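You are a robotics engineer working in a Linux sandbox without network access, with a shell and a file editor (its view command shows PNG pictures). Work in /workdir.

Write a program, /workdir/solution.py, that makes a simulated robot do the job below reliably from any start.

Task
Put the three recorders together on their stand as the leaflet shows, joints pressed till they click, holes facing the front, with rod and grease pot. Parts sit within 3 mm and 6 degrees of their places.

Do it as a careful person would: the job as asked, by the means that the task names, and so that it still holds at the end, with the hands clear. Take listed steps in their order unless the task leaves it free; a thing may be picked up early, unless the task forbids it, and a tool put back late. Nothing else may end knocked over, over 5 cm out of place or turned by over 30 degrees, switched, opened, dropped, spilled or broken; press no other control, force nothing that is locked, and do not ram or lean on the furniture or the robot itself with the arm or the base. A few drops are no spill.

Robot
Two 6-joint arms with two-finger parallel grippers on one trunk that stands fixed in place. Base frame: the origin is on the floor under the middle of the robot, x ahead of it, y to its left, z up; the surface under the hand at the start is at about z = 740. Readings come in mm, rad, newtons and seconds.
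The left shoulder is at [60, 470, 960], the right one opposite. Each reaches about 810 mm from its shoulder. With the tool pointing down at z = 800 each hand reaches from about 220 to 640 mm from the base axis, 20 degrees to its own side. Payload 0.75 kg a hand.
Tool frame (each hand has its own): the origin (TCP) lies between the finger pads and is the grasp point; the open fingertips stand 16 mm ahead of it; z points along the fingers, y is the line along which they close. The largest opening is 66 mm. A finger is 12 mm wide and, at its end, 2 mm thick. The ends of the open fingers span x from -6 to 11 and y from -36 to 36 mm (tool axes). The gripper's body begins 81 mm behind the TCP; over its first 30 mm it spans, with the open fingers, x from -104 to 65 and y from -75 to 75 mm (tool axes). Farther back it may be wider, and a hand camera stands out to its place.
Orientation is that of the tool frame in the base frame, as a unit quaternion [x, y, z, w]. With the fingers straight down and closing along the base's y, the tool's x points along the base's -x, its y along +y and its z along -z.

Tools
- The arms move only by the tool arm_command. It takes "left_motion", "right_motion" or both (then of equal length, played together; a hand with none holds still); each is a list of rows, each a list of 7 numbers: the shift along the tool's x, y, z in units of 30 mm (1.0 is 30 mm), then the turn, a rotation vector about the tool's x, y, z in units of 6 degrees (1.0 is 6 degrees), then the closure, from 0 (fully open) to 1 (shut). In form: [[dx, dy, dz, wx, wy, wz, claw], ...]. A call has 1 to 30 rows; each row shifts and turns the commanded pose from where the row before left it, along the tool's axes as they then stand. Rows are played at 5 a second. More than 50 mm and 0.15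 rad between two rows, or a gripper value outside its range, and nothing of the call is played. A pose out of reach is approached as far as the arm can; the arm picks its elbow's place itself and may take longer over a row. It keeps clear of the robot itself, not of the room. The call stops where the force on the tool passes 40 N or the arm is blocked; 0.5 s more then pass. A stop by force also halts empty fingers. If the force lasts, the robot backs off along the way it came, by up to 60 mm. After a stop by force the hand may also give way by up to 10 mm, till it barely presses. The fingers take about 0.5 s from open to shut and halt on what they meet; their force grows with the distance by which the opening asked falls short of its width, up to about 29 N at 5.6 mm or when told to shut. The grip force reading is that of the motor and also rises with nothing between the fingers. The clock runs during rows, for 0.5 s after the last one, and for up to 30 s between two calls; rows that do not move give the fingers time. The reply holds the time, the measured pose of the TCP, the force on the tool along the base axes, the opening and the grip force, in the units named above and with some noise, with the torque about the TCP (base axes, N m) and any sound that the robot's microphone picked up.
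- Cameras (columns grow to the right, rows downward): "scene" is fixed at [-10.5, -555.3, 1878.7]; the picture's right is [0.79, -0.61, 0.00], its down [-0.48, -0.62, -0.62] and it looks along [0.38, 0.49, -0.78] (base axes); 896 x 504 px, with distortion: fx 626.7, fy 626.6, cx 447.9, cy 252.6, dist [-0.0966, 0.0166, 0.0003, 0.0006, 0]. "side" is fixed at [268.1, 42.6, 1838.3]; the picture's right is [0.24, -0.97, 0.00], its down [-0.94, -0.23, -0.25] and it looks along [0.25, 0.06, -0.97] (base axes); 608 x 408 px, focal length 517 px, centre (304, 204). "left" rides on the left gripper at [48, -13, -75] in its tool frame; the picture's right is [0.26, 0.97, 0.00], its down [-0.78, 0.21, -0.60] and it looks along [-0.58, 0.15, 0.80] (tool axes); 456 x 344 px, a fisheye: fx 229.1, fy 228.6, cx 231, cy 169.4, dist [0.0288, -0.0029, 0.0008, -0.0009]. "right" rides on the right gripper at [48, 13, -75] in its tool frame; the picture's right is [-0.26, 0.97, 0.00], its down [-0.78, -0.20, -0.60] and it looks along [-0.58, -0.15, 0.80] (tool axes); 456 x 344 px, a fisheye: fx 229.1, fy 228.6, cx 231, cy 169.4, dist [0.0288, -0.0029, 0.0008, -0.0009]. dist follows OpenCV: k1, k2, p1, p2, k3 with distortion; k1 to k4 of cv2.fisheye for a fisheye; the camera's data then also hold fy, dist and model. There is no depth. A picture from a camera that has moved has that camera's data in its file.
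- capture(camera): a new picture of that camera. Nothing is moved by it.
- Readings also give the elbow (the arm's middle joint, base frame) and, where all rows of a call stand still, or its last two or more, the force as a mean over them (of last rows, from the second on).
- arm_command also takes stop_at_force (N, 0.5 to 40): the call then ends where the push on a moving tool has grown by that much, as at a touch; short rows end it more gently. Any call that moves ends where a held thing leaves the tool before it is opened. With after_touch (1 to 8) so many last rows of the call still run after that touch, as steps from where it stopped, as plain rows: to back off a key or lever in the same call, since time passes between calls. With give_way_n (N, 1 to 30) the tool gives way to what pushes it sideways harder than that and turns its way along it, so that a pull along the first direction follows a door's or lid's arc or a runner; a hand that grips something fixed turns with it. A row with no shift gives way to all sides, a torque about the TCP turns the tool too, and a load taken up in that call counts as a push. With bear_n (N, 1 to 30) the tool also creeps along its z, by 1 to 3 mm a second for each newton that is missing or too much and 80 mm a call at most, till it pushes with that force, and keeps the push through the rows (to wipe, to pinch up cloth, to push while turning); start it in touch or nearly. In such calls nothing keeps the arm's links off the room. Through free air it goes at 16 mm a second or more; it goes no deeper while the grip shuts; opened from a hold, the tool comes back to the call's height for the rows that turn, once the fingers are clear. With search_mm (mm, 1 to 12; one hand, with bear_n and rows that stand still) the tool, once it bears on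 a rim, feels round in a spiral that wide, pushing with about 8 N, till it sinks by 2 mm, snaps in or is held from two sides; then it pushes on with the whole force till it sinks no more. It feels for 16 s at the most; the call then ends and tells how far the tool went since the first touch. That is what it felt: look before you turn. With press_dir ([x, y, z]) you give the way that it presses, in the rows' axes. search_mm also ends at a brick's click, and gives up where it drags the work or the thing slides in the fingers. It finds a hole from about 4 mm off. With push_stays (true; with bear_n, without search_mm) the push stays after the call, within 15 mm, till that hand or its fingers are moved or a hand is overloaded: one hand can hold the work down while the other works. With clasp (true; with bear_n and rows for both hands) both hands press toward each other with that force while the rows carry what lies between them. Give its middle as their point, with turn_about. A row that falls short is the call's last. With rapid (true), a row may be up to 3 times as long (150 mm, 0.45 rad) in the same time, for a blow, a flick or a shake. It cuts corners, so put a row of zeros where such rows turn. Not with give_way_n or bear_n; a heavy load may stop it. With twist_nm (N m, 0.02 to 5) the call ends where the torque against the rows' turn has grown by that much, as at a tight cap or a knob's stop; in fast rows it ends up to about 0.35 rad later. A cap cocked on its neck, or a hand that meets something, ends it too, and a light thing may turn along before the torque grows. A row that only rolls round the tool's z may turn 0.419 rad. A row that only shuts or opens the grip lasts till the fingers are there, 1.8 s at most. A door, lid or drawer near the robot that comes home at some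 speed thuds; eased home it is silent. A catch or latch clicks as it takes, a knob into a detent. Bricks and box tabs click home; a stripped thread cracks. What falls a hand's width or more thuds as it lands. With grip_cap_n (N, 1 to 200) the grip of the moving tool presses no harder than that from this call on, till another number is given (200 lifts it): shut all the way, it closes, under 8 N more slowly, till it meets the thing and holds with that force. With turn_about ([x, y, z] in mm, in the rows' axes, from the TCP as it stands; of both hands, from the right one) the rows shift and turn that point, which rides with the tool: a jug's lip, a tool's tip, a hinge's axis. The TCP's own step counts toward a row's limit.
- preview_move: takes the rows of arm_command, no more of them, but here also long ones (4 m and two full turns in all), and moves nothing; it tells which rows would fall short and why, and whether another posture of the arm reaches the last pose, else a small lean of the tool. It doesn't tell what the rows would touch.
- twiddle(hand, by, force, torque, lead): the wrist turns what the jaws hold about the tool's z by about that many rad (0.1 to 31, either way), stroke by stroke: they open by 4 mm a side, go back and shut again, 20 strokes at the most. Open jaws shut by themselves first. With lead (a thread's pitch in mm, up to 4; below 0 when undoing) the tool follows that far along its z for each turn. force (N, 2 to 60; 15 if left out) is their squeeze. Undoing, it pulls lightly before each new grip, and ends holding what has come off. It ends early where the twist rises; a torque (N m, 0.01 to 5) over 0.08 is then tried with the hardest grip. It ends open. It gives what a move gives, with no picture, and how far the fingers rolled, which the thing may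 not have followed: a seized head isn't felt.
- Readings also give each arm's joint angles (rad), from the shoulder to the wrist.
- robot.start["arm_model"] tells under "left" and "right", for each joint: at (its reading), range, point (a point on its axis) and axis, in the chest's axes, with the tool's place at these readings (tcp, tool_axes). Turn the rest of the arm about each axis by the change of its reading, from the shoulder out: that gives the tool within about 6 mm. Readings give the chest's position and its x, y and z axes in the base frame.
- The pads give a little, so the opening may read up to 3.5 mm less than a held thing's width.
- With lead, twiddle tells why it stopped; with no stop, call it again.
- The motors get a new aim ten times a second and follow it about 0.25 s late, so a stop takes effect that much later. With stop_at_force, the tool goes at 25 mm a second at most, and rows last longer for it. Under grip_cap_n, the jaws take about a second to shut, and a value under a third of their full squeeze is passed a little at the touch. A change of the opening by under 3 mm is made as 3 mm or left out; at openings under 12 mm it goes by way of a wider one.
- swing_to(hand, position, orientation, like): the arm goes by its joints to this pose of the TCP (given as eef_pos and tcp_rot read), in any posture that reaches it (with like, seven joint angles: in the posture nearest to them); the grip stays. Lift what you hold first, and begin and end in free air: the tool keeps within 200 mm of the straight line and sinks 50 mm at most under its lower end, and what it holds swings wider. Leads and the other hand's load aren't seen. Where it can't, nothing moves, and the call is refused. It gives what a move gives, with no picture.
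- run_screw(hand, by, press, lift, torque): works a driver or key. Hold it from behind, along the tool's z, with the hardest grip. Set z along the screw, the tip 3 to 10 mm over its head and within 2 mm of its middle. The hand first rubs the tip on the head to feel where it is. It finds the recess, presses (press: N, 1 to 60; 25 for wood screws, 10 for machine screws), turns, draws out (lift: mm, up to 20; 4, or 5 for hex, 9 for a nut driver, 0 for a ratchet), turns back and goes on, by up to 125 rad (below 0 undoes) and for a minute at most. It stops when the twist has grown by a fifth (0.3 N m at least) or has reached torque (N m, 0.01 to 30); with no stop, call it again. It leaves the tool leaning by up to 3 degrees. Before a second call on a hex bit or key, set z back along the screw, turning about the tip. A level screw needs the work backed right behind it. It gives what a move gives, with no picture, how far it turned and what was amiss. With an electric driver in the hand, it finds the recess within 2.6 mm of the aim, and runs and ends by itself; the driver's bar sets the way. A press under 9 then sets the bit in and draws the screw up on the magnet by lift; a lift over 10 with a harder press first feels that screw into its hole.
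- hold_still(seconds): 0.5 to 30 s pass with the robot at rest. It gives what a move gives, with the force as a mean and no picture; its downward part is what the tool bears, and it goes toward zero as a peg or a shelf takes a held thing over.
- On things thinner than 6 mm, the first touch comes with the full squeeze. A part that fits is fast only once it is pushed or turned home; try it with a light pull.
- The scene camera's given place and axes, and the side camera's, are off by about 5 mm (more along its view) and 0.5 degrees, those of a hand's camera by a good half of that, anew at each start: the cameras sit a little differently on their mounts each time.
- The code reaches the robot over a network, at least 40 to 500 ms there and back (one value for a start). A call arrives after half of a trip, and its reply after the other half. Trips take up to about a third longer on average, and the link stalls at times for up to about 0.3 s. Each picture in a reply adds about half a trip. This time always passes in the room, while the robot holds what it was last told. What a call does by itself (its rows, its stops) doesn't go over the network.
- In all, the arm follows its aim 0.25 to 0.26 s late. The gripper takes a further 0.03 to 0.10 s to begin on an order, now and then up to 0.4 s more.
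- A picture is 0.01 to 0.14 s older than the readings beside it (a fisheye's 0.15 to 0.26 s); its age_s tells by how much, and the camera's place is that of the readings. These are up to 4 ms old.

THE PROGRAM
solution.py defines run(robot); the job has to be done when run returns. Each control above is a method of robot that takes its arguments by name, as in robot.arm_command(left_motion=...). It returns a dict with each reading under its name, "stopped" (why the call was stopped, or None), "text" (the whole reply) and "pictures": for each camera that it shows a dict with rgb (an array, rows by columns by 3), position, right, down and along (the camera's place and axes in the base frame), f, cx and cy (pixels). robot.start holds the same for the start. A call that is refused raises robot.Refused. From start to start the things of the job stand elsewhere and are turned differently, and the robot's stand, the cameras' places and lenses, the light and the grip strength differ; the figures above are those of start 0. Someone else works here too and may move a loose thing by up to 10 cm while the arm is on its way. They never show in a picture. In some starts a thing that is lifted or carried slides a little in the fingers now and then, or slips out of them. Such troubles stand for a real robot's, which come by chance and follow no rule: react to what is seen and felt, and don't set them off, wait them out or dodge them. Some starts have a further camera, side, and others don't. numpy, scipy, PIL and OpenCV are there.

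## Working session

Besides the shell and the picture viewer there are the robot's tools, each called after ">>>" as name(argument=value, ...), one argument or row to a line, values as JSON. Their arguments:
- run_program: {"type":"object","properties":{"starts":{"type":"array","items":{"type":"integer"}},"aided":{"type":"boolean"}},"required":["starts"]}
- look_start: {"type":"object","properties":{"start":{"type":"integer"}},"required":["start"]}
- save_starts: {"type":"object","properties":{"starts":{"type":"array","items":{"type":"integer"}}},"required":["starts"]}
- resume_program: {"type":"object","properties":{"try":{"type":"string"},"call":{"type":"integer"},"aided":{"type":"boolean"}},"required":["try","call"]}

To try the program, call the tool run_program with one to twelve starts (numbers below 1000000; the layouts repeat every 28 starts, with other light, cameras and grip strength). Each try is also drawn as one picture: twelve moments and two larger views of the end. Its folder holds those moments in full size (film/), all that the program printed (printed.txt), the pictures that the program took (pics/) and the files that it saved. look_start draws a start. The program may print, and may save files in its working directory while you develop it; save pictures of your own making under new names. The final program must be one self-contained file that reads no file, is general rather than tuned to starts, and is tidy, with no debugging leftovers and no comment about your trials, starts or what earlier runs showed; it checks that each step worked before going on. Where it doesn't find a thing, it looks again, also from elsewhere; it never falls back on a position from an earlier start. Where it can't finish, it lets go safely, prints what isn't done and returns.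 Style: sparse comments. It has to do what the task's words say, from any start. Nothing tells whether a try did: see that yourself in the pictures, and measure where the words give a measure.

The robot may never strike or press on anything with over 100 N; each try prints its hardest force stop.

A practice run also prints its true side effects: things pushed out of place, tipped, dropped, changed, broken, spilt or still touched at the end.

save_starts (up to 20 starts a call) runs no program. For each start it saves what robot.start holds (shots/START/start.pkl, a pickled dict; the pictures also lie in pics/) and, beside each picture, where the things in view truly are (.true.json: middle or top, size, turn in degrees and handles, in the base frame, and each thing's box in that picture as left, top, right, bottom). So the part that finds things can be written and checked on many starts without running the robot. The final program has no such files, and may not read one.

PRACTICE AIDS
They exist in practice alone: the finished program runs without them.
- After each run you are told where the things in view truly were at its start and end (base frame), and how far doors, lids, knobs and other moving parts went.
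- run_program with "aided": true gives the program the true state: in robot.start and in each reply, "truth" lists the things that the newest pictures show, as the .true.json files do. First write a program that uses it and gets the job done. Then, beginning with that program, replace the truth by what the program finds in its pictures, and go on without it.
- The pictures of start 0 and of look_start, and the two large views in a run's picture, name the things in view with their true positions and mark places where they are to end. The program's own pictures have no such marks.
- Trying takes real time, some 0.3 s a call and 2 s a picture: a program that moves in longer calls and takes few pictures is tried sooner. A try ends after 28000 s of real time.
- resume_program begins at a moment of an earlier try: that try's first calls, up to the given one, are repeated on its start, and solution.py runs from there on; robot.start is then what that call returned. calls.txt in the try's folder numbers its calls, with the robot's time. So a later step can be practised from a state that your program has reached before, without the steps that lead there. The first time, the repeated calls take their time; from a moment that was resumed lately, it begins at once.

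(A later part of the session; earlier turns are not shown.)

```bash
cd /workdir && cat src/k_job.py
```

```text
from j_watch import *

# ---------------------------------------------------------------- the job

SIZES = ("black", "cream", "brown")
JOINED = ("middle", "head")
FIRM = 33.0
ROUGHLY = 15 * DEG
UNREAD = 45.0
NUDGES = 16
ORDER = [c + " foot" for c in SIZES] + ["pot"] + [c + " middle" for c in SIZES] + ["rod"] + [c + " head" for c in SIZES]


class Job(Watch):

    def __init__(self, robot):
        super().__init__(robot)
        self.grasps, self.tried, self.blind, self.done, self.silent = {}, [], [], [], []
        self.facing, self.handicap, self.leaning = dict.fromkeys(SIZES, 0.0), 0.0, np.inf

    def seat(self, thing):
        """What thing goes on, its place there, and how deep it enters."""
        stand = self.stand.pose
        if thing.kind == "foot":
            return self.stand, stand @ shift(PEGS[thing.colour][0], 0, STAND_TOP), PEGS[thing.colour][2] - STAND_TOP
        if thing.kind == "pot":
            return self.stand, stand @ shift(*RING, STAND_TOP), 6.0
        if thing.kind == "rod":
            return self.stand, stand @ shift(*SOCKET, STAND_TOP), 38.0
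        parts = self.built(thing.colour)[:JOINED.index(thing.kind) + 1]
        below, depth = parts[-1], (LOW_TENON if thing.kind == "middle" else TOP_TENON) * SCALES[thing.colour][0]
        return below, pose(stand[:3, :3] @ spin(2, self.askew(parts).mean()), apply(below.pose, EZ * (below.length - depth))), depth

    def placings(self, arm, thing):
        """The cost of setting thing on its seat with each of its grasps."""
        grasps = self.grasps[thing]
        _, place, depth = self.seat(thing)
        angles = (0, 5 * DEG, 10 * DEG) if thing.kind == "pot" else (0,)
        cost = np.min([berths(self.world, arm, thing, place @ turn(2, a), grasps, depth + 20)[0] for a in angles], 0) + grasps.cost
        cost = cost + UNREAD * self.count(self.blind, arm, thing)
        if thing.kind == "head":
            return cost + UNREAD * hidden(self.world, arm, thing, grasps.poses)
        if thing.kind == "foot":
            return np.minimum(cost, grasps.any_way_round(cost) + 4)
        return cost if thing.colour in SIZES else grasps.any_way_round(cost)

    def count(self, record, arm, thing):
        """How often each of a thing's grasps, whichever way round, is on record."""
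        grasps = self.grasps[thing]
        return np.array([record.count((thing, arm, *kind)) for kind in zip(grasps.height, grasps.tilt)])

    def best(self, cost, n):
        order = np.argsort(cost + self.rng.uniform(0, 1.0, len(cost)))[:n]
        return order[np.isfinite(cost[order])]

    def exchange(self, thing, giver, holds, hold_cost, cost):
        """The best hand-over from one of holds to a grasp of the other hand: (cost, hold, grasp, postures)."""
        grasps = self.grasps[thing]
        i, j = (a.ravel() for a in np.meshgrid(self.best(hold_cost, 30), self.best(cost, 2400 // min(len(holds), 30))))
        if len(i):
            total = hold_cost[i] + cost[j] + crowding(holds[i], grasps.poses[j], grasps.opening)
            for k in self.best(total, 8):
                extra, q = meeting(self.world, thing, {giver.name: holds[i[k]], self.other(giver).name: grasps.poses[j[k]]}, self.rng)
                if q:
                    return total[k] + extra, i[k], j[k], q
        return np.inf, None, None, None

    def choose_pick(self, thing):
        """The best way to pick up thing, for setting it on its seat or passing it on: arm, grasp, and posture before it."""
        grasps, ways, picks, postures = self.grasps[thing], [], {}, {}
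        placing = {arm: self.placings(arm, thing) for arm in self.arms.values()}
        for arm in self.arms.values():
            cost, postures[arm] = berths(self.world, arm, thing, thing.pose, grasps)
            cost = cost + self.rng.uniform(0, 0.3, len(cost)) + self.count(self.tried, arm, thing)
            direct, picks[arm] = cost + placing[arm], cost + grasps.cost
            ways += [(direct.min(), arm, direct.argmin()), (picks[arm].min() + 40, arm, picks[arm].argmin())]
        for arm, cost in picks.items():
            if thing.stands and thing.pose[2, 2] > 0.9:
                for k in self.best(np.where(cost == grasps.any_way_round(cost), cost, np.inf), 12):
                    if min(way[0] for way in ways) > cost[k] + 7:
                        ways.append((cost[k] + 5 + self.stopover(arm, thing, grasps.poses[k])[0], arm, k))
            elif min(way[0] for way in ways) > 5:
                total, k, _, _ = self.exchange(thing, arm, grasps.poses, cost, placing[self.other(arm)])
                ways.append((total + 4, arm, k))
        trace("ways", *[f"{w[1].name[0]} {w[0]:.1f}" for w in ways])
        cost, arm, k = min(ways, key=lambda way: way[0])
        if not np.isfinite(cost):
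            raise Trouble(f"no hand can reach the {thing.name}")
        return arm, k, postures[arm][0, k]

    def hold(self, arm, thing):
        """Note that thing now sits between the arm's fingers."""
        L = inv(arm.pose) @ thing.pose
        axis = L[:3, 2]
        pinch = L[:3, 3] - axis * (L[:3, 3] @ axis) if abs(axis[2]) < 0.9 else L[:3, 3] - axis * L[2, 3] / axis[2]
        R = rot(np.cross(axis, unit(axis * (1, 0, 1))))
        roll = self.world.doubt(thing, arm, thing.pose)[5, 5]
        self.world.put(thing, arm, pose(R, pinch * (1, 0, 1) - R @ pinch) @ L, np.r_[np.zeros(5), np.sqrt(roll)])
        arm.load, arm.span, self.handicap = thing, arm.gap, 0.0
        self.unsettle(thing, 1.0)

    def surround(self, arm, thing, grasps, k, before):
        """Bring the open fingers round thing."""
        expected = thing.pose
        self.tried.append((thing, arm, grasps.height[k], grasps.tilt[k]))
        self.go(arm, before)
        self.grip(arm, grasps.opening)
        for back in (BACK_OFF - 8, 0):
            self.look(arm.name)
            change = gap_between(expected, thing.pose) / spread(15, 20) if thing.known else np.ones(6)
            if np.abs(change).max() >= 1 or thing.doubted or thing.parent and thing.parent.solids and thing.parent.doubted:
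                raise Trouble(f"the {thing.name} is not where it was")
            T = thing.pose @ grasps.poses[k]
            if back:
                self.settle(arm, T @ shift(z=-back), within=1.5, tries=2)
        if self.glide(arm, T, 0.4):
            self.glide(arm, arm.pose @ shift(z=-BACK_OFF))
            raise Trouble(f"the hand met something at the {thing.name}")
        self.settle(arm, T)

    def close_in(self, arm, thing, grasps, k, before):
        self.surround(arm, thing, grasps, k, before)
        self.grip(arm, 0)
        width = girth(thing, grasps.height[k])
        trace("took", thing.name, arm.name, "h %.0f tilt %.0f gap %.1f of %.1f" % (grasps.height[k], grasps.tilt[k], arm.gap, width))
        if not max(width - 7, 0.25 * width) < arm.gap < width + 3:
            self.let_go(arm, thing)
            self.world.loosen(thing, spread(3, 1))
            raise Trouble(f"the fingers missed the {thing.name}")

    def let_go(self, arm, thing):
        arm.load = None
        self.grip(arm, self.grasps[thing].opening)
        self.glide(arm, arm.pose @ shift(z=-BACK_OFF), 0.5)
        self.grip(arm, OPENING)

    def pick(self, thing):
        if thing.parent is None and thing.home is None or thing.fallen:
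            self.overlook(thing.middle)
            self.review()
            if thing.colour in SIZES and thing.pose[2, 2] > 0.9:
                self.gauge(thing, 3 * DEG)
        self.review()
        self.world.loosen(thing, spread(0.5, 0.2))
        self.grasps[thing] = Grasps(thing)
        arm, k, before = self.choose_pick(thing)
        self.close_in(arm, thing, self.grasps[thing], k, before)
        thing.home = thing.pose
        self.hold(arm, thing)
        self.glide(arm, moved(arm.pose, EZ * 45), 0.4)
        self.look(arm.name)

    def hand_over(self, thing, k, q):
        giver = thing.parent
        taker = self.other(giver)
        self.go(giver, q[giver.name][0])
        self.unsettle(thing, 1.0)
        self.look(giver.name)
        self.close_in(taker, thing, self.grasps[thing], k, q[taker.name][1])
        self.hold(taker, thing)
        self.let_go(giver, thing)
        self.look(giver.name)
        self.look(taker.name)

    def drop_offs(self, arm, thing, G, places, rise=45):
        """The cost of setting a thing, held by the grasp G, at each of the places, and the postures above them."""
        cost, q = berths(self.world, arm, thing, places, self.grasps[thing], rise, G[None])
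        return cost, q[-1]

    def approach(self, thing):
        """The best way to set thing on its seat from the present grasp: cost, turn about the seat and posture above it."""
        _, place, depth = self.seat(thing)
        angles = wrap(np.arange(1 if thing.kind in JOINED else 72) * 5 * DEG)
        cost, above = self.drop_offs(thing.parent, thing, inv(thing.local), place @ turn(2, angles), depth + 14)
        if thing.kind == "foot":
            cost = cost + 3 * (angles != 0) + np.abs(angles) / 2
        k = cost.argmin()
        return cost[k], turn(2, angles[k]), above[k]

    def regrasp(self, thing, urge):
        """Pass thing to the other hand, over the table if it can stand, unless its grasp will do. Returns whether it was passed."""
        giver, direct = thing.parent, self.approach(thing)[0] + self.handicap
        if direct < 7 + urge:
            return False
        if thing.stands:
            cost, place, above = self.stopover(giver, thing, inv(thing.local))
            trace("relay", thing.name, "direct %.1f over %.1f" % (direct, cost))
            if np.isfinite(direct) and direct < cost + 2 + urge:
                return False
            if np.isfinite(cost):
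                self.set_down(thing, place, above)
                return True
        cost, _, k, q = self.exchange(thing, giver, inv(thing.local)[None], np.zeros(1), self.placings(self.other(giver), thing))
        trace("regrasp", thing.name, "direct %.1f over %.1f" % (direct, cost))
        if direct < min(cost, 25) + 4 + urge:
            return False
        if q is None:
            k, q = self.detour(thing)
        if q is None:
            self.put_back(thing)
        else:
            self.hand_over(thing, k, q)
        return True

    def detour(self, thing):
        """A hand-over after which the giver can take thing back by a better grasp: the grasp and the postures."""
        grasps, giver, held = self.grasps[thing], thing.parent, inv(thing.local)[None]
        placing = self.placings(giver, thing)
        cost = grasps.cost + crowding(np.repeat(held, len(placing), 0), grasps.poses, grasps.opening)
        back, some = self.best(placing, 20), self.best(cost + self.rng.uniform(0, 4, len(cost)), 400)
        if not (len(back) and len(some)):
            return None, None
        i, j = (a.ravel() for a in np.meshgrid(back, some))
        onward = np.full(len(cost), np.inf)
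        onward[some] = (placing[i] + 2 * crowding(grasps.poses[i], grasps.poses[j], grasps.opening)).reshape(len(some), -1).min(1)
        for _ in range(8):
            _, _, k, q = self.exchange(thing, giver, held, np.zeros(1), grasps.cost + onward)
            if q is None or self.exchange(thing, self.other(giver), grasps.poses[k][None], np.zeros(1), placing)[3]:
                return k, q
            onward[k] = np.inf
        return None, None

    def free_places(self, arm, thing, G, resting):
        """Places for a thing to rest on the table like this: costs, places and postures above them."""
        x, y, yaw, roll = self.rng.uniform((290, -400, -np.pi, -np.pi), (680, 600, np.pi, np.pi), (3000, 4)).T
        places = flat(x, y, TABLE_Z, yaw) @ resting @ turn(2, roll)
        free = clearance(places, load_balls(thing, np.eye(4)), Room(self.world, arm, alone=True).scene, floor=False)
        places, free = places[free > 20], free[free > 20]
        cost, above = self.drop_offs(arm, thing, G, places)
        return cost + 3 * short_of(free, FAR, 20), places, above

    def stopover(self, arm, thing, G):
        """Where to stand a thing so that a hand can take it on by a better grasp: cost, place and posture above it."""
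        (cost, places, above), ways = self.free_places(arm, thing, G, np.eye(4)), []
        for taker in self.arms.values():
            onward = self.placings(taker, thing)
            reach = np.linalg.norm(places[:, :3, 3] - taker.chain.base[:3, 3], axis=1)
            for k in self.best(cost + np.maximum(reach - 620, 0) / 15, 10) if np.isfinite(onward.min()) else ():
                ways.append((cost[k] + (berths(self.world, taker, thing, places[k], self.grasps[thing])[0] + onward).min(), k))
        total, k = min(ways, default=(np.inf, None))
        return (total, places[k], above[k]) if ways else (total, None, None)

    def put_back(self, thing):
        """Put a held thing where it came from, or else on a free spot of the table."""
        arm, G = thing.parent, inv(thing.local)
        cost, above = self.drop_offs(arm, thing, G, thing.home[None])
        ways = [(cost, thing.home[None], above)]
        lying = [shift(0, -thing.length / 2, z) @ LYING for z in (thing.radius, 15, 20) if z >= thing.radius]
        for resting in [np.eye(4)] * thing.stands + lying + [np.eye(4)] * (thing.kind == "head"):
            ways.append(self.free_places(arm, thing, G, resting))
        for cost, places, above in ways:
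            for k in self.best(cost, 1):
                thing.fallen = True
                return self.set_down(thing, places[k], above[k])
        raise Trouble(f"no place to put down the {thing.name}")

    def set_down(self, thing, place, above):
        arm = thing.parent
        self.go(arm, above)
        self.unsettle(thing, 1.0)
        self.look(arm.name)
        self.glide(arm, moved(place, 6 * EZ) @ inv(thing.local), 0.3)
        self.settle(arm, moved(place, 3 * EZ) @ inv(thing.local), within=1.5, tries=2)
        self.glide(arm, moved(place, -1 * EZ) @ inv(thing.local), 0.15)
        doubt = spread((2, 2, 0.1), (0.1, 0.1, 5)) if place[2, 2] > 0.99 else spread(3, 3)
        self.world.put(thing, None, pose(place[:3, :3], (*thing.pose[:2, 3], place[2, 3])), doubt)
        self.let_go(arm, thing)
        self.look(arm.name)

    def observe(self, thing, base, point):
        """Have a free hand look at point from the side that tells most about how thing stands to base."""
        prior, views = self.world.doubt(thing, base, pose(p=point))[:2, :2], []
        points = point + np.array([(x, y, z) for x, y in ((6, 0), (-6, 0), (0, 6), (0, -6)) for z in (-30, -12, 10, 25, 50)])
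        for arm in self.free_arms():
            cost, q, C = viewpoints(self.world, arm, point, (110, 330), (5, 45), 22, self.rng, 2000, above=(0, 22))
            if not len(q):
                continue
            sight = point - C[:, :3, 3]
            distance = np.linalg.norm(sight, axis=1)
            across = unit(np.cross(sight, EZ))[:, :2] / (0.15 + distance / 500)[:, None]
< truncated lines 281-307 >
...for grasp in self.tried[::-1] if grasp[1] is arm))
                        raise Trouble(f"the front of the {thing.name} can't be seen in this grasp")
                    self.go(arm, above)
                    self.unsettle(thing, 1.5, roll=0.3)
                    self.look(arm.name)
            check()
            if thing.belief is not None or abs(yaw_of(inv(self.seat(thing)[1]) @ thing.pose)) > 25 * DEG:
                raise Trouble(f"the {thing.name} faces another way")
        roll_doubt = self.roll_doubt(thing)
        for k in range(5):
            base, place, depth = self.seat(thing)
            self.settle(arm, place @ around @ shift(z=depth + 10) @ inv(thing.local), thing.local[:3, 3], within=2.5)
            mouth = apply(place, EZ * (depth + 3))
            doubt = np.sqrt(np.linalg.eigvalsh(self.world.doubt(thing, base, pose(p=mouth))[:2, :2]))
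            trace("doubt", doubt, "roll %.1f" % (self.roll_doubt(thing) / DEG))
            if k and doubt[1] < 0.5 or k == 4:
                break
            self.observe(thing, base, mouth)
            check()
            if thing.kind in JOINED and self.roll_doubt(thing) > roll_doubt + 1.5 * DEG:
                raise Trouble(f"the {thing.name} slid in the fingers")
        return place @ around

    def insert(self, thing):
        arm, place = thing.parent, self.line_up(thing)
        depth = self.seat(thing)[2]

        def at(z):
            return place @ shift(z=z) @ inv(thing.local)

        def height():
            return apply(inv(place), thing.pose[:3, 3])[2]

        self.heard.clear()
        for k in range(16):
            x, y, z = apply(inv(place), thing.pose[:3, 3])
            trace("creep %.1f %.1f %.1f" % (x, y, z - depth), self.reply[arm.name + "_force"])
            lower = z - 3
            if z < depth + 4.5:
                if np.hypot(x, y) < 0.5 + 0.04 * k:
                    break
                lower = z - 0.7 if z > depth + 1.8 else depth + 7
            self.play(arm, self.postures(arm, at(lower)[None])[1:])
        self.glide(arm, at(max(depth - 6, 0)), 0.15)
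        trace("entered %.1f of %.1f" % (height(), depth), apply(inv(place), thing.pose[:3, 3])[:2], self.reply[arm.name + "_force"])
        if thing.kind in JOINED:
            if depth > 13 and height() < depth - 3:
                self.glide(arm, at(5), 0.15)
            entered = self.press(arm, at(0), 2.5, depth - 3) > 12 and height() < depth - 3 or self.clicked
        else:
            if height() > depth - 3:
                self.bear(arm, at(height()), 3)
            if height() < depth - 3:
                self.glide(arm, at(-0.5), 0.25)
                for _ in range(2):
                    if height() > 1.0:
                        self.bear(arm, at(height() - 1), 2)
            trace("lowered %.1f" % height(), self.reply[arm.name + "_force"])
            entered = height() < 3
        self.relax(arm)
        entered |= height() < 1.5
        if not entered:
            self.glide(arm, moved(arm.pose, EZ * (depth + 14 - height())), 0.25)
            self.unsettle(thing, 2.0)
            raise Trouble(f"the {thing.name} did not go in")
        self.seated(thing, self.clicked or thing.kind not in JOINED)
        self.let_go(arm, thing)
        self.look(arm.name)

    @property
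    def clicked(self):
        return "snap" in str(self.heard)

    def press(self, arm, T, give, rim=np.inf):
        """Push ever harder towards the tool pose T, until a click, a firm stop or a slide past T. Returns the greatest force."""
        hardest = 0.0
        for k in range(18):
            above = arm.pose[2, 3] - T[2, 3]
            if self.clicked or hardest > FIRM or above < -give or k > 3 and above > rim:
                break
            self.bear(arm, moved(T, EZ * above), 3)
            hardest = max(hardest, self.reply.get(arm.name + "_mean force", EZ)[2])
        trace("pressed", k, self.heard, hardest, "%.1f" % above)
        return hardest

    def seated(self, thing, home):
        base, place, _ = self.seat(thing)
        roll = np.sqrt(self.world.doubt(thing, self.stand, thing.pose)[5, 5] + (2 * DEG) ** 2)
        local = flat(*apply(inv(base.pose), place[:3, 3] + EZ * (0 if home else 3)), yaw_of(inv(base.pose) @ thing.pose))
        doubt = spread((0.6, 0.6, 0.2) if base is self.stand else 0.2, 0.3) if home else spread((0.4, 0.4, 1), 2)
        self.world.put(thing, base, local, np.r_[doubt[:5], roll])
        self.world.loosen(self.stand, spread((0.3, 0.3, 0), (0, 0, 0.1)))
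        if base is not self.stand:
            self.world.loosen(self.things[thing.colour + " foot"], spread((0.5, 0.5, 0), (0.3, 0.3, 1.4)))
        if home:
            self.done.append(thing)

    def choose_turn(self, parts, choices, by):
        """The best way for a free hand to take one of the choices (part: grasps) and turn it: cost, arm, part, grasp, posture."""
        ways = []
        for arm in self.free_arms():
            for part, grasps in choices.items():
                cost, q = turnings(self.world, arm, parts, part, grasps, by)
                ways += [(cost[k], arm, part, k, q[k]) for k in self.best(cost, 1)]
        if not ways:
            return np.inf, None, None, None, None
        return min(ways, key=lambda way: way[0])

    def drive_home(self, thing):
        """Take a joint that has not clicked yet above a shoulder, where the fingers can't slide far, and press again."""
        spots = [(thing.length - 2, 0)] if thing.kind == "middle" else [(s * thing.length, c) for s, c in ((0.33, 0), (0.22, 1), (0.91, 2))]
        grasps = Grasps(thing, spots)
        _, arm, _, k, before = self.choose_turn(self.built(thing.colour), {thing: grasps}, 0)
        if arm is None:
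            raise Trouble(f"no hand can press the {thing.name}")
        self.heard.clear()
        self.close_in(arm, thing, grasps, k, before)
        place = self.seat(thing)[1]
        try:
            firm = self.press(arm, place @ turn(2, yaw_of(inv(place) @ thing.pose)) @ grasps.poses[k], 14) > FIRM
            if firm and not self.clicked:
                self.silent.append(thing)
            self.seated(thing, self.clicked or self.silent.count(thing) > 1)
            self.relax(arm)
        finally:
            self.let_go(arm, thing)
        self.look(arm.name)

    def swivel(self, parts, by):
        """Turn what stands on a peg, as far towards by as a hand can in one go."""
        for by in [by / n for n in (1, 2, 4) if n == 1 or abs(by / n) > 10 * DEG]:
            cost, arm, part, k, q = self.choose_turn(parts, {part: self.grasps[part] for part in parts}, by)
            if cost < 9:
                break
        trace("swivel", part and part.name, "by %.1f cost %.1f" % (by / DEG, cost))
        if arm is None:
            raise Trouble(f"no hand can turn the {parts[0].name}")
        self.close_in(arm, part, self.grasps[part], k, q)
        before, axis = arm.pose, pose(p=parts[0].pose[:3, 3])
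        poses = axis @ turn(2, np.linspace(0, by, int(abs(by) / 0.05) + 2)) @ inv(axis) @ before
        try:
            self.follow(arm, self.postures(arm, poses), 0.4)
            self.settle(arm, poses[-1], within=0.5, tries=2)
        finally:
            turned = yaw_of(arm.pose @ inv(before))
            trace("turned %.1f" % (turned / DEG))
            parts[0].local = parts[0].local @ turn(2, turned)
            self.world.loosen(parts[0], spread((0.6, 0.6, 0), (0.1, 0.1, 6 if len(parts) == 1 else 1.5)))
            self.let_go(arm, part)
        self.look(arm.name)

    def askew(self, parts):
        """How far each of a recorder's parts is turned from the front."""
        return yaw_of(inv(self.stand.pose) @ parts[0].pose) + np.array([yaw_of(inv(parts[0].pose) @ part.pose) for part in parts])

    def plain_side(self, part):
        """The turn that brings a joint's holes to where a camera can get close to them, as near the front as may be."""
        liking = 1 / (1 + (wrap(ROLLS + self.askew([part])[0]) / (100 * DEG)) ** 2)
        views = self.sights(part, liking, np.pi)
        return views[0][3] if views and abs(views[0][3]) > 20 * DEG else 60 * DEG

    def trim(self, colour, doubt=8):
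        """Turn a whole recorder until its holes face the front, an unfinished one until they are read. Returns whether it was turned."""
        parts = self.built(colour)
        self.world.loosen(parts[0], spread((0.3, 0.3, 0), (0, 0, doubt)))
        for k in range(12):
            try:
                self.review()
                for part in sorted(parts, key=lambda part: part.kind != "middle"):
                    self.gauge(part, (1.2 if part is parts[-1] else 1.6) * DEG)
                off = self.askew(parts)
                trace("askew", colour, off / DEG, self.facing[colour] / DEG, [round(self.roll_doubt(p) / DEG, 1) for p in parts])
                if self.roll_doubt(parts[-1]) > (2.2 + 0.2 * k) * DEG:
                    by = self.plain_side(parts[-1])
                    self.facing[colour] = off[-1] + by
                elif len(parts) < 3:
                    by = wrap(self.facing[colour] - off[-1])
                    if abs(by) < ROUGHLY:
                        return k > 0
                else:
                    by = -(off.max() + off.min()) / 2
                    if abs(by) < min(1.2 + 0.2 * k, 2) * DEG or np.abs(off).max() < 2.8 * DEG:
                        return k > 0
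                self.swivel(parts, by)
            except Trouble as trouble:
                print(trouble)
        return True

    def lean(self, rod):
        """Where the rod's middle stands from the axis of its socket, and the doubt in that."""
        self.world.loosen(rod, spread((0.5, 0.5, 0), (1.5, 1.5, 0)))
        for _ in range(5):
            self.observe(rod, self.stand, rod.middle)
            doubt = np.sqrt(np.linalg.eigvalsh(self.world.doubt(rod, self.stand, pose(p=rod.middle))[:2, :2])[1])
            if doubt < 0.4:
                break
        return (rod.middle - apply(self.seat(rod)[1], rod.centre)) * (1, 1, 0), doubt

    def tip_back(self, rod, off):
        """Push the rod's top with one open finger to just past upright."""
        grasps, ways = Grasps(rod, [(0.93 * rod.length, 0), (0.82 * rod.length, 0.5)], steep=(60, 75, 90)), []
        for arm in self.free_arms():
            cost, q = nudgings(self.world, arm, rod, grasps, -unit(off))
            ways += [(cost[k], arm, k, q[k]) for k in self.best(cost, 1)]
        if not ways:
            raise Trouble("no hand can reach the rod")
        cost, arm, k, before = min(ways, key=lambda way: way[0])
        self.surround(arm, rod, grasps, k, before)
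        rod.local = flat(*SOCKET, STAND_TOP, yaw_of(rod.local))
        height, push = grasps.height[k], -np.sign(arm.pose[:3, 1] @ off) * arm.pose[:3, 1]
        end = apply(rod.pose, EZ * height) @ push + height * np.tan(0.8 * DEG) + (arm.gap - girth(rod, height)) / 2
        try:
            for _ in range(2):
                short = end - arm.pose[:3, 3] @ push
                if short > 0.7:
                    self.glide(arm, moved(arm.pose, short * push), 0.03)
            trace("nudged", arm.name, "cost %.1f h %.0f tilt %.0f along %.2f short %.1f" % (cost, height, grasps.tilt[k], -push @ unit(off), end - arm.pose[:3, 3] @ push))
        finally:
            self.grip(arm, grasps.opening + 14)
            self.glide(arm, arm.pose @ shift(z=-BACK_OFF), 0.5)
            self.grip(arm, OPENING)

    def plumb(self, within):
        """The rod has play in its socket: nudge it until its middle, too, is near its place."""
        rod = self.things["rod"]
        for k in range(NUDGES + 1):
            try:
                off, doubt = self.lean(rod)
                self.leaning = np.linalg.norm(off) if doubt <= 1 else np.inf
                trace("lean %.1f +- %.2f" % (self.leaning, doubt))
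                if self.leaning < min(within + 0.05 * k, 2.7) or doubt > 1 or k == NUDGES:
                    return
                self.tip_back(rod, off)
            except Trouble as trouble:
                print(trouble)

    def install(self, thing):
        for attempt in range(12):
            try:
                self.review()
                if thing.within(self.stand):
                    self.drive_home(thing)
                else:
                    if thing.parent not in self.arms.values():
                        self.pick(thing)
                    if not self.regrasp(thing, 2 * attempt):
                        self.insert(thing)
            except Trouble as trouble:
                print(trouble)
            if thing in self.done:
                return
        raise Trouble(f"gave up on the {thing.name}")

    def assemble(self):
        for name in ORDER:
            thing = self.things[name]
            if thing not in self.done:
                if thing.kind in JOINED:
                    self.trim(thing.colour)
                self.install(thing)
                if thing.kind == "middle":
                    self.trim(thing.colour, doubt=0)
                elif thing.kind == "rod":
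                    self.plumb(2.2)
                elif thing.colour in SIZES and (thing.belief is not None or abs(self.askew([thing])[0]) > ROUGHLY):
                    self.trim(thing.colour)
                self.checkpoint(name)
        for _ in range(3):
            if not any([self.trim(colour) for colour in SIZES]):
                break
        self.plumb(2.7)

    def withdraw(self):
        """Put down what the hands still hold, and take them clear."""
        for arm in self.arms.values():
            try:
                if arm.load is not None:
                    self.put_back(arm.load)
            except Exception as trouble:
                print(trouble)
        for arm in list(self.arms.values()) * 2:
            try:
                self.park(arm)
            except Exception as trouble:
                print(trouble)

    def report(self):
        left = [name for name in ORDER if self.things[name] not in self.done]
        crooked = [t.name for t in self.done if t.colour in SIZES and (t.belief is not None or abs(self.askew([t])[0]) > 6 * DEG)]
        silent = [t.name for t in self.done if self.silent.count(t) > 1]
        if silent:
            print("Pressed firmly, but no click heard:", ", ".join(silent))
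        if left:
            print("Not in place:", ", ".join(left))
        if crooked:
            print("Holes not facing the front:", ", ".join(crooked))
        if self.leaning > 3:
            print("The rod's middle was not seen within 3 mm of its place.")
        elif not (left or crooked or silent):
            print(f"All three recorders, the pot and the rod are in place (the rod's middle {self.leaning:.1f} mm off).")


def run(robot):
    job = Job(robot)
    try:
        job.survey()
        job.assemble()
    except Exception as error:
        print("Stopped:", error)
    job.withdraw()
    job.report()
```

```bash
cd /workdir && cat src/i_plan.py; cat /tmp/potf.py; cat feas.py
```

```text
from h_motion import *

# ---------------------------------------------------------------- choosing grasps and viewpoints

BACK_OFF = 45.0
PAD_X = 3.0


def short_of(value, enough, span):
    return np.maximum(enough - value, 0) / span


def girth(thing, height):
    """Width of a turned thing under a pad at this height."""
    return 2 * thing.solids[0].radius(height + np.linspace(-5, 5, 5)).max()


class Grasps:
    """Tool poses in a thing's own axes, each with a cost and the opening to approach it with."""

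    def __init__(self, thing, spots=None, steep=()):
        kind, L = thing.kind, thing.length
        across = (-45, -30, -15, 0, 15, 30, 45)
        if spots:
            holds = [(height, t, 0, cost + (t / 30) ** 2) for height, cost in spots for t in across]
            holds += [(height, t, 0, cost + 2.5) for height, cost in spots for t in steep]
        elif kind == "foot":
            holds = [(0.43 * L, t, 0, 0.0) for t in (-30, -15, 0, 15, 30, 45, 60)]
            holds += [(0.86 * L, t, 0, 1.0 - t / 150) for t in (0, 15, 30, 45, 60, 75, 90)]
        elif kind == "pot":
            holds = [(17.5, t, 10, 1.0 - t / 90) for t in (30, 38, 45, 52, 60, 68, 75, 82, 90)]
        else:
            spots = {"middle": np.arange(0.2, 0.81, 0.1), "head": (0.12, 0.36, 0.5, 0.6, 0.79), "rod": (0.5, 0.68, 0.82, 0.93)}[kind]
            best = {"middle": 0.5, "head": 0.45, "rod": 0.82}[kind]
            holds = [(s * L, t, 0, abs(s - best) * L / 40 + 2 * (s < 0.15) + (t / 40) ** 2) for s in spots for t in across]
            if kind == "head":
                holds += [(0.5 * L, t, 5, 0.6 + (t / 40) ** 2) for t in across[1:-1]] + [(0.79 * L, t, 0, 3.0) for t in (65, 90)]
        found, first = [], 0.0
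        if kind == "pot" and thing.pose[2, 2] < 0.7:
            holds += [(L - height, -t, back, cost) for height, t, back, cost in holds]
        if thing.fallen and abs(thing.pose[2, 2]) < 0.7:
            first = np.arctan2(thing.pose[2, 1], thing.pose[2, 0])
            holds += [(height, 0, back, cost + back / 4) for height, t, _, cost in holds if t == (-30 if kind == "pot" else 30) for back in (7, 11.5)]
        for height, tilt, back, cost in holds:
            for around in first + np.arange(24) * 15 * DEG:
                out = heading(around) * np.cos(tilt * DEG) + EZ * np.sin(tilt * DEG)
                for side in (1, -1):
                    G = tool_pose(EZ * height, -out, side * np.cross(heading(around + np.pi / 2), out))
                    found.append((G @ shift(-PAD_X, 0, -back), cost, height, tilt))
        self.poses, self.cost, self.height, self.tilt = (np.array(column) for column in zip(*found))
        girths = [girth(thing, h) for h in set(self.height)]
        self.pinch, self.opening = min(girths) - 2, max(girths) + 13

    def any_way_round(self, cost):
        return np.broadcast_to(cost.reshape(-1, 24, 2).min(1, keepdims=True), (len(cost) // 48, 24, 2)).ravel()


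def rate(chain, stations):
    """Cost and postures for a hand that goes through stations [(poses, room, least clearance)] in straight lines."""
    q = np.array([chain.inverse(T) for T, _, _ in stations])
    bend, slack, elbow = np.abs(q[..., 4]).min(0), chain.slack(q).min(0), q[..., 2].min(0)
    ok = (slack > 0.1) & (bend > 0.22) & (elbow > 0.42) & (np.abs(np.diff(q, axis=0)).max((0, -1), initial=0) < 0.9)
    cost = np.where(ok, 3 * short_of(slack, 0.35, 0.25) + 2 * short_of(bend, 0.55, 0.3) + 3 * short_of(elbow, 1.0, 0.45)
                    + 4 * short_of(elbow, 0.6, 0.18) + 0.15 * np.abs(q[0, ..., 3]) + 0.05 * np.abs(q[0, ..., 5]), np.inf)
    tight = np.zeros(cost.shape)
    for postures, (_, room, least) in zip(q, stations):
        ok = np.isfinite(tight + cost)
        spare = room.clear(postures[ok]) - least
        tight[ok] = np.maximum(tight[ok], np.where(spare < -2.5, np.inf, 4 * short_of(spare, 8, 8) ** 2 + short_of(spare, 2, 0.7)))
    cost = cost + tight
    pick = cost.argmin(0)
    return cost.min(0), q[:, pick, np.arange(len(pick))]


def berths(world, arm, thing, place, grasps, rise=45, G=None):
    """Rate a thing's grasps (or the tool poses G) at place. The stations are: backed off, open, shut, and raised with it."""
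    G = grasps.poses if G is None else G
    T = place @ G
    shut, ajar, wide = (Room(world, arm, gap, skip=[thing], alone=True) for gap in (grasps.pinch, grasps.opening, OPENING))
    cost, q = rate(arm.chain, [(T @ shift(z=-BACK_OFF), wide, 4), (T, ajar, 1), (T, shut, 0.5), (moved(T, EZ * rise), shut, 5)])
    own = clearance(G, PALM_BALLS, [(thing.solids, np.eye(4))], floor=False)
    return np.where(own > 6, cost, np.inf), q


def apart(first, second, opening):
    """Clearance between two hands that hold one thing by these grasps, while either comes or goes."""
    balls = hand_balls(opening)
    hand = [(solids, shift(y=side * (opening / 2 + d))) for side, solids in FINGERS.items() for d in (0, -8)] + [(PALM, np.eye(4))]
    least = clearance(inv(first) @ second, balls, hand, floor=False)
    for a, b in ((first, second), (second, first)):
        for back in (15, BACK_OFF):
            ok = least > 0
            least[ok] = np.minimum(least[ok], clearance((inv(a) @ b)[ok] @ shift(z=-back), balls, hand, floor=False))
    return least


def crowding(first, second, opening):
    spare = apart(first, second, opening)
    return np.where(spare > 1, 5 * short_of(spare, 10, 8) ** 2, np.inf)


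def meeting(world, thing, grasps, rng):
    """Where two hands (poses in its axes, by name) can both get at thing: the cost, and their postures there and backed off."""
    left, right = grasps["left"], grasps["right"]
    across = unit(right[:3, 2] - left[:3, 2])
    frame = tool_pose((left[:3, 3] + right[:3, 3]) / 2, right[:3, 2] + left[:3, 2] + 1e-3 * left[:3, 0], across)
    frame = frame @ inv(tool_pose((0, 0, 0), EX, EY))
    n = 700
    where = rng.uniform((300, -90, 900), (520, 130, 1180), (n, 3))
    pitch = np.where(rng.random(n) < 0.7, rng.normal(0.7, 0.6, n), rng.uniform(-np.pi, np.pi, n))
    place = pose(spin(2, rng.normal(0, 0.3, n)) @ spin(0, rng.normal(0, 0.3, n)) @ spin(1, pitch), where) @ inv(frame)
    cost, postures = (where[:, 2] - 900) / 120, {}
    for hand, arm in world.arms.items():
        T = place @ grasps[hand]
        room = Room(world, arm, OPENING, skip=[thing], alone=True, held=(thing, inv(grasps[hand])))
        extra, postures[hand] = rate(arm.chain, [(T, room, 25), (T @ shift(z=-BACK_OFF - 10), room, 22)])
        cost = cost + extra
    for k in np.argsort(cost)[:10]:
        if np.isfinite(cost[k]):
            _, fore, _, _ = world.arms["left"].chain.links(postures["left"][0, k])
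            if clearance(fore[None], FOREARM_BALLS, world.arms["right"].scene(postures["right"][0, k]))[0] > 20:
                return cost[k], {hand: q[:, k] for hand, q in postures.items()}
    return np.inf, None


def viewpoints(world, arm, point, distances, elevations, least, rng, n=900, azimuths=(-np.pi, np.pi), above=(14, 14), aside=0):
    """Postures from which the arm's camera sees point so many degrees above and aside of the picture's middle.
    Returns their costs, the postures and the camera's poses."""
    rise = rng.uniform(*elevations, n) * DEG
    distance = rng.uniform(*distances, n)
    facing = spin(2, rng.uniform(*azimuths, n)) @ spin(1, -np.pi / 2 - rise) @ spin(2, rng.uniform(-np.pi, np.pi, n))
    C = pose(facing, point - facing[:, :, 2] * distance[:, None]) @ turn(0, -rng.uniform(*above, n) * DEG)
    C = C @ turn(1, rng.uniform(-aside, aside, n) * DEG)
    room = Room(world, arm, OPENING if arm.load is None else None, alone=all(a.load is None for a in world.arms.values()))
    cost, q = rate(arm.chain, [(C @ inv(world.cameras[arm.name].local), room, least)])
    ok = np.isfinite(cost)
    return cost[ok], q[0, ok], C[ok]


def in_sight(world, arm, q, points, slack):
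    """Which of the points nothing hides from the arm's camera at posture q, short of slack before them."""
    eye = apply(arm.chain.forward(q), world.cameras[arm.name].local[:3, 3])
    scene = [(t.solids, t.pose) for t in world.placed() if not t.within(arm)] + arm.scene(q)[:2]
    scene += [part for other in world.arms.values() if other is not arm and other.load for part in other.scene()]
    return cast(scene, eye, unit(points - eye))[0] > np.linalg.norm(points - eye, axis=1) - slack


def mark_points(thing, roll):
    """Six points round each of a joint's marks, if it is turned by roll."""
    heights, halves, _ = zip(*marks(thing.colour, thing.kind))
    wide, tall = (0.5, 1.0) if thing.kind == "head" else (0.4, 1.8)
    rims = [np.add(heights, np.multiply(halves, side)) for side in (-tall, tall)]
    return np.concatenate([np.outer(thing.solids[0].radius(z), heading(roll + a - np.pi / 2)) + np.outer(z, EZ)
                           for a in (-wide, 0, wide) for z in rims])


def hidden(world, arm, thing, G):
    """For grasps of a head: whether the hand hides its window both from its own camera and from the front."""
    (z, half, _), = marks(thing.colour, "head")
    C, r = world.cameras[arm.name].local, girth(thing, z) / 2
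    fingers = [(solids, shift(y=side * (r - 1.5))) for side, solids in FINGERS.items()]
    sight = apply(inv(G), mark_points(thing, 0)) - C[:3, 3]
    far, rays = np.linalg.norm(sight, axis=-1), unit(sight)
    seen = (cast(fingers, C[:3, 3], rays.reshape(-1, 3))[0].reshape(far.shape) > far - 2) & (rays @ C[:3, 1] > -0.58)
    x, y, _ = apply(G, C[:3, 3]).T
    ahead = np.array([(0, -r - 12, z, half), (0, -r - 25, z, half + 6), (0, -65, z, 20), (0, -110, z, 55)])
    return ~(seen.all(1) & (np.abs(np.arctan2(x, -y)) < 0.5)) & (clearance(inv(G), ahead, fingers + [(PALM, np.eye(4))], floor=False) < 0)


def turnings(world, arm, parts, part, grasps, by):
    """Rate the grasps by which the arm can turn part, and with it all parts, about its axis."""
    shut, ajar, wide = (Room(world, arm, gap, skip=parts, alone=True) for gap in (grasps.pinch, grasps.opening, OPENING))
    T = [part.pose @ turn(2, a) @ grasps.poses for a in np.linspace(0, by, int(abs(by) / 0.4) + 2)]
    back = shift(z=-BACK_OFF)
    cost, q = rate(arm.chain, [(T[0] @ back, wide, 4), (T[0], ajar, 2), *[(each, shut, 2) for each in T],
                               (T[-1], ajar, 2), (T[-1] @ back, wide, 4)])
    own = clearance(T[0], PALM_BALLS, [(t.solids, t.pose) for t in parts], floor=False)
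    beside = clearance(T[0], finger_balls(grasps.opening), [(t.solids, t.pose) for t in parts if t is not part], floor=False)
    return np.where((own > 6) & (beside > 2), cost + grasps.cost, np.inf), q[0]


def nudgings(world, arm, rod, grasps, way):
    """Rate the grasps from which one open finger can push the rod's top that way."""
    ajar, parted, wide = (Room(world, arm, gap, skip=[rod], alone=True) for gap in (grasps.opening, grasps.opening + 14, OPENING))
    start, back = rod.pose @ grasps.poses, shift(z=-BACK_OFF)
    along = start[:, :3, 1] @ way
    end = np.where((along > 0)[:, None, None], start @ shift(y=16), start @ shift(y=-16))
    cost, q = rate(arm.chain, [(start @ back, wide, 4), (start, ajar, 4), (end, parted, 4), (end @ back, wide, 4)])
    return cost + grasps.cost + 30 * (1 - np.abs(along)), q[0]
import sys,time; sys.path.insert(0,'/workdir')
from feas import *
k_job.trace=lambda *a: print('    ',*a)
J,T=layout(21)
for c in SIZES: seat_it(J,J.things[c+' foot'])
pot=J.things['pot']; pot.fallen=True
for nm,P in (('flip 616,250',flat(616,250,740,0)@shift(z=pot.length)@turn(0,np.pi)),('flip 560,400',flat(580,400,740,0)@shift(z=pot.length)@turn(0,np.pi)),
             ('lying',flat(580,400,740,1)@shift(0,-10,14.7)@LYING),('lying2',flat(580,400,740,3)@shift(0,-10,14.7)@LYING),('lying 616',flat(620,255,740,5)@shift(0,-10,14.7)@LYING)):
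    t0=time.time(); pot.parent=None; pot.local=P; G=J.grasps[pot]=Grasps(pot); print(nm,len(G.poses))
    try:
        arm,k,q=J.choose_pick(pot); print('  pick',arm.name,G.height[k],G.tilt[k],'%.1fs'%(time.time()-t0))
        c,_,j,q=J.exchange(pot,arm,G.poses[k][None],np.zeros(1),J.placings(J.other(arm),pot)); print('  exch %.1f'%c,j is not None and (G.height[j],G.tilt[j]))
    except Trouble as e: print(e)
import sys; sys.path.insert(0,'/workdir/src')
from dev import *
import json,glob,h_motion
def layout(s):
    start=pickle.load(open(f'/workdir/shots/{s}/start.pkl','rb')); T={}
    for f in glob.glob(f'/workdir/shots/{s}/pics/*.true.json'):
        d=json.load(open(f)); T.update(truths(d if isinstance(d,list) else d.get('things')))
    class R: pass
    r=R(); r.start=start; r.Refused=Exception
    J=Job(r); seed(J.world,T)
    for n,t in J.things.items():
        if t.local is None: J.world.put(t,None,flat(350,600 if 'short' in n or n in('pot','cream foot') else -400,740,0),spread(1,1))
    return J,T
def seat_it(J,t):
    base,place,_=J.seat(t); t.parent=base; t.local=inv(base.pose)@place
if __name__=='__main__':
  k_job.trace=lambda *a:None
  for s in map(int,sys.argv[1:]):
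    J,T=layout(s); out=[]
    for n in ORDER:
        t=J.things[n]; G=J.grasps[t]=Grasps(t)
        pl=[J.placings(a,t) for a in J.arms.values()]
        pk=[berths(J.world,a,t,t.pose,G)[0] for a in J.arms.values()]
        out.append('%4.1f/%4.1f'%(min(p.min() for p in pk),min(p.min() for p in pl)))
        seat_it(J,t)
    st=J.stand.pose; lf=J.things['leaflet'].pose
    print('%2d %4.0f %4.0f %4.0f lf %3.0f%s|'%(s,st[0,3],st[1,3],yaw_of(st)/DEG,lf[0,3],' ' if 'leaflet' in T else '?'),' '.join(out),flush=True)
```

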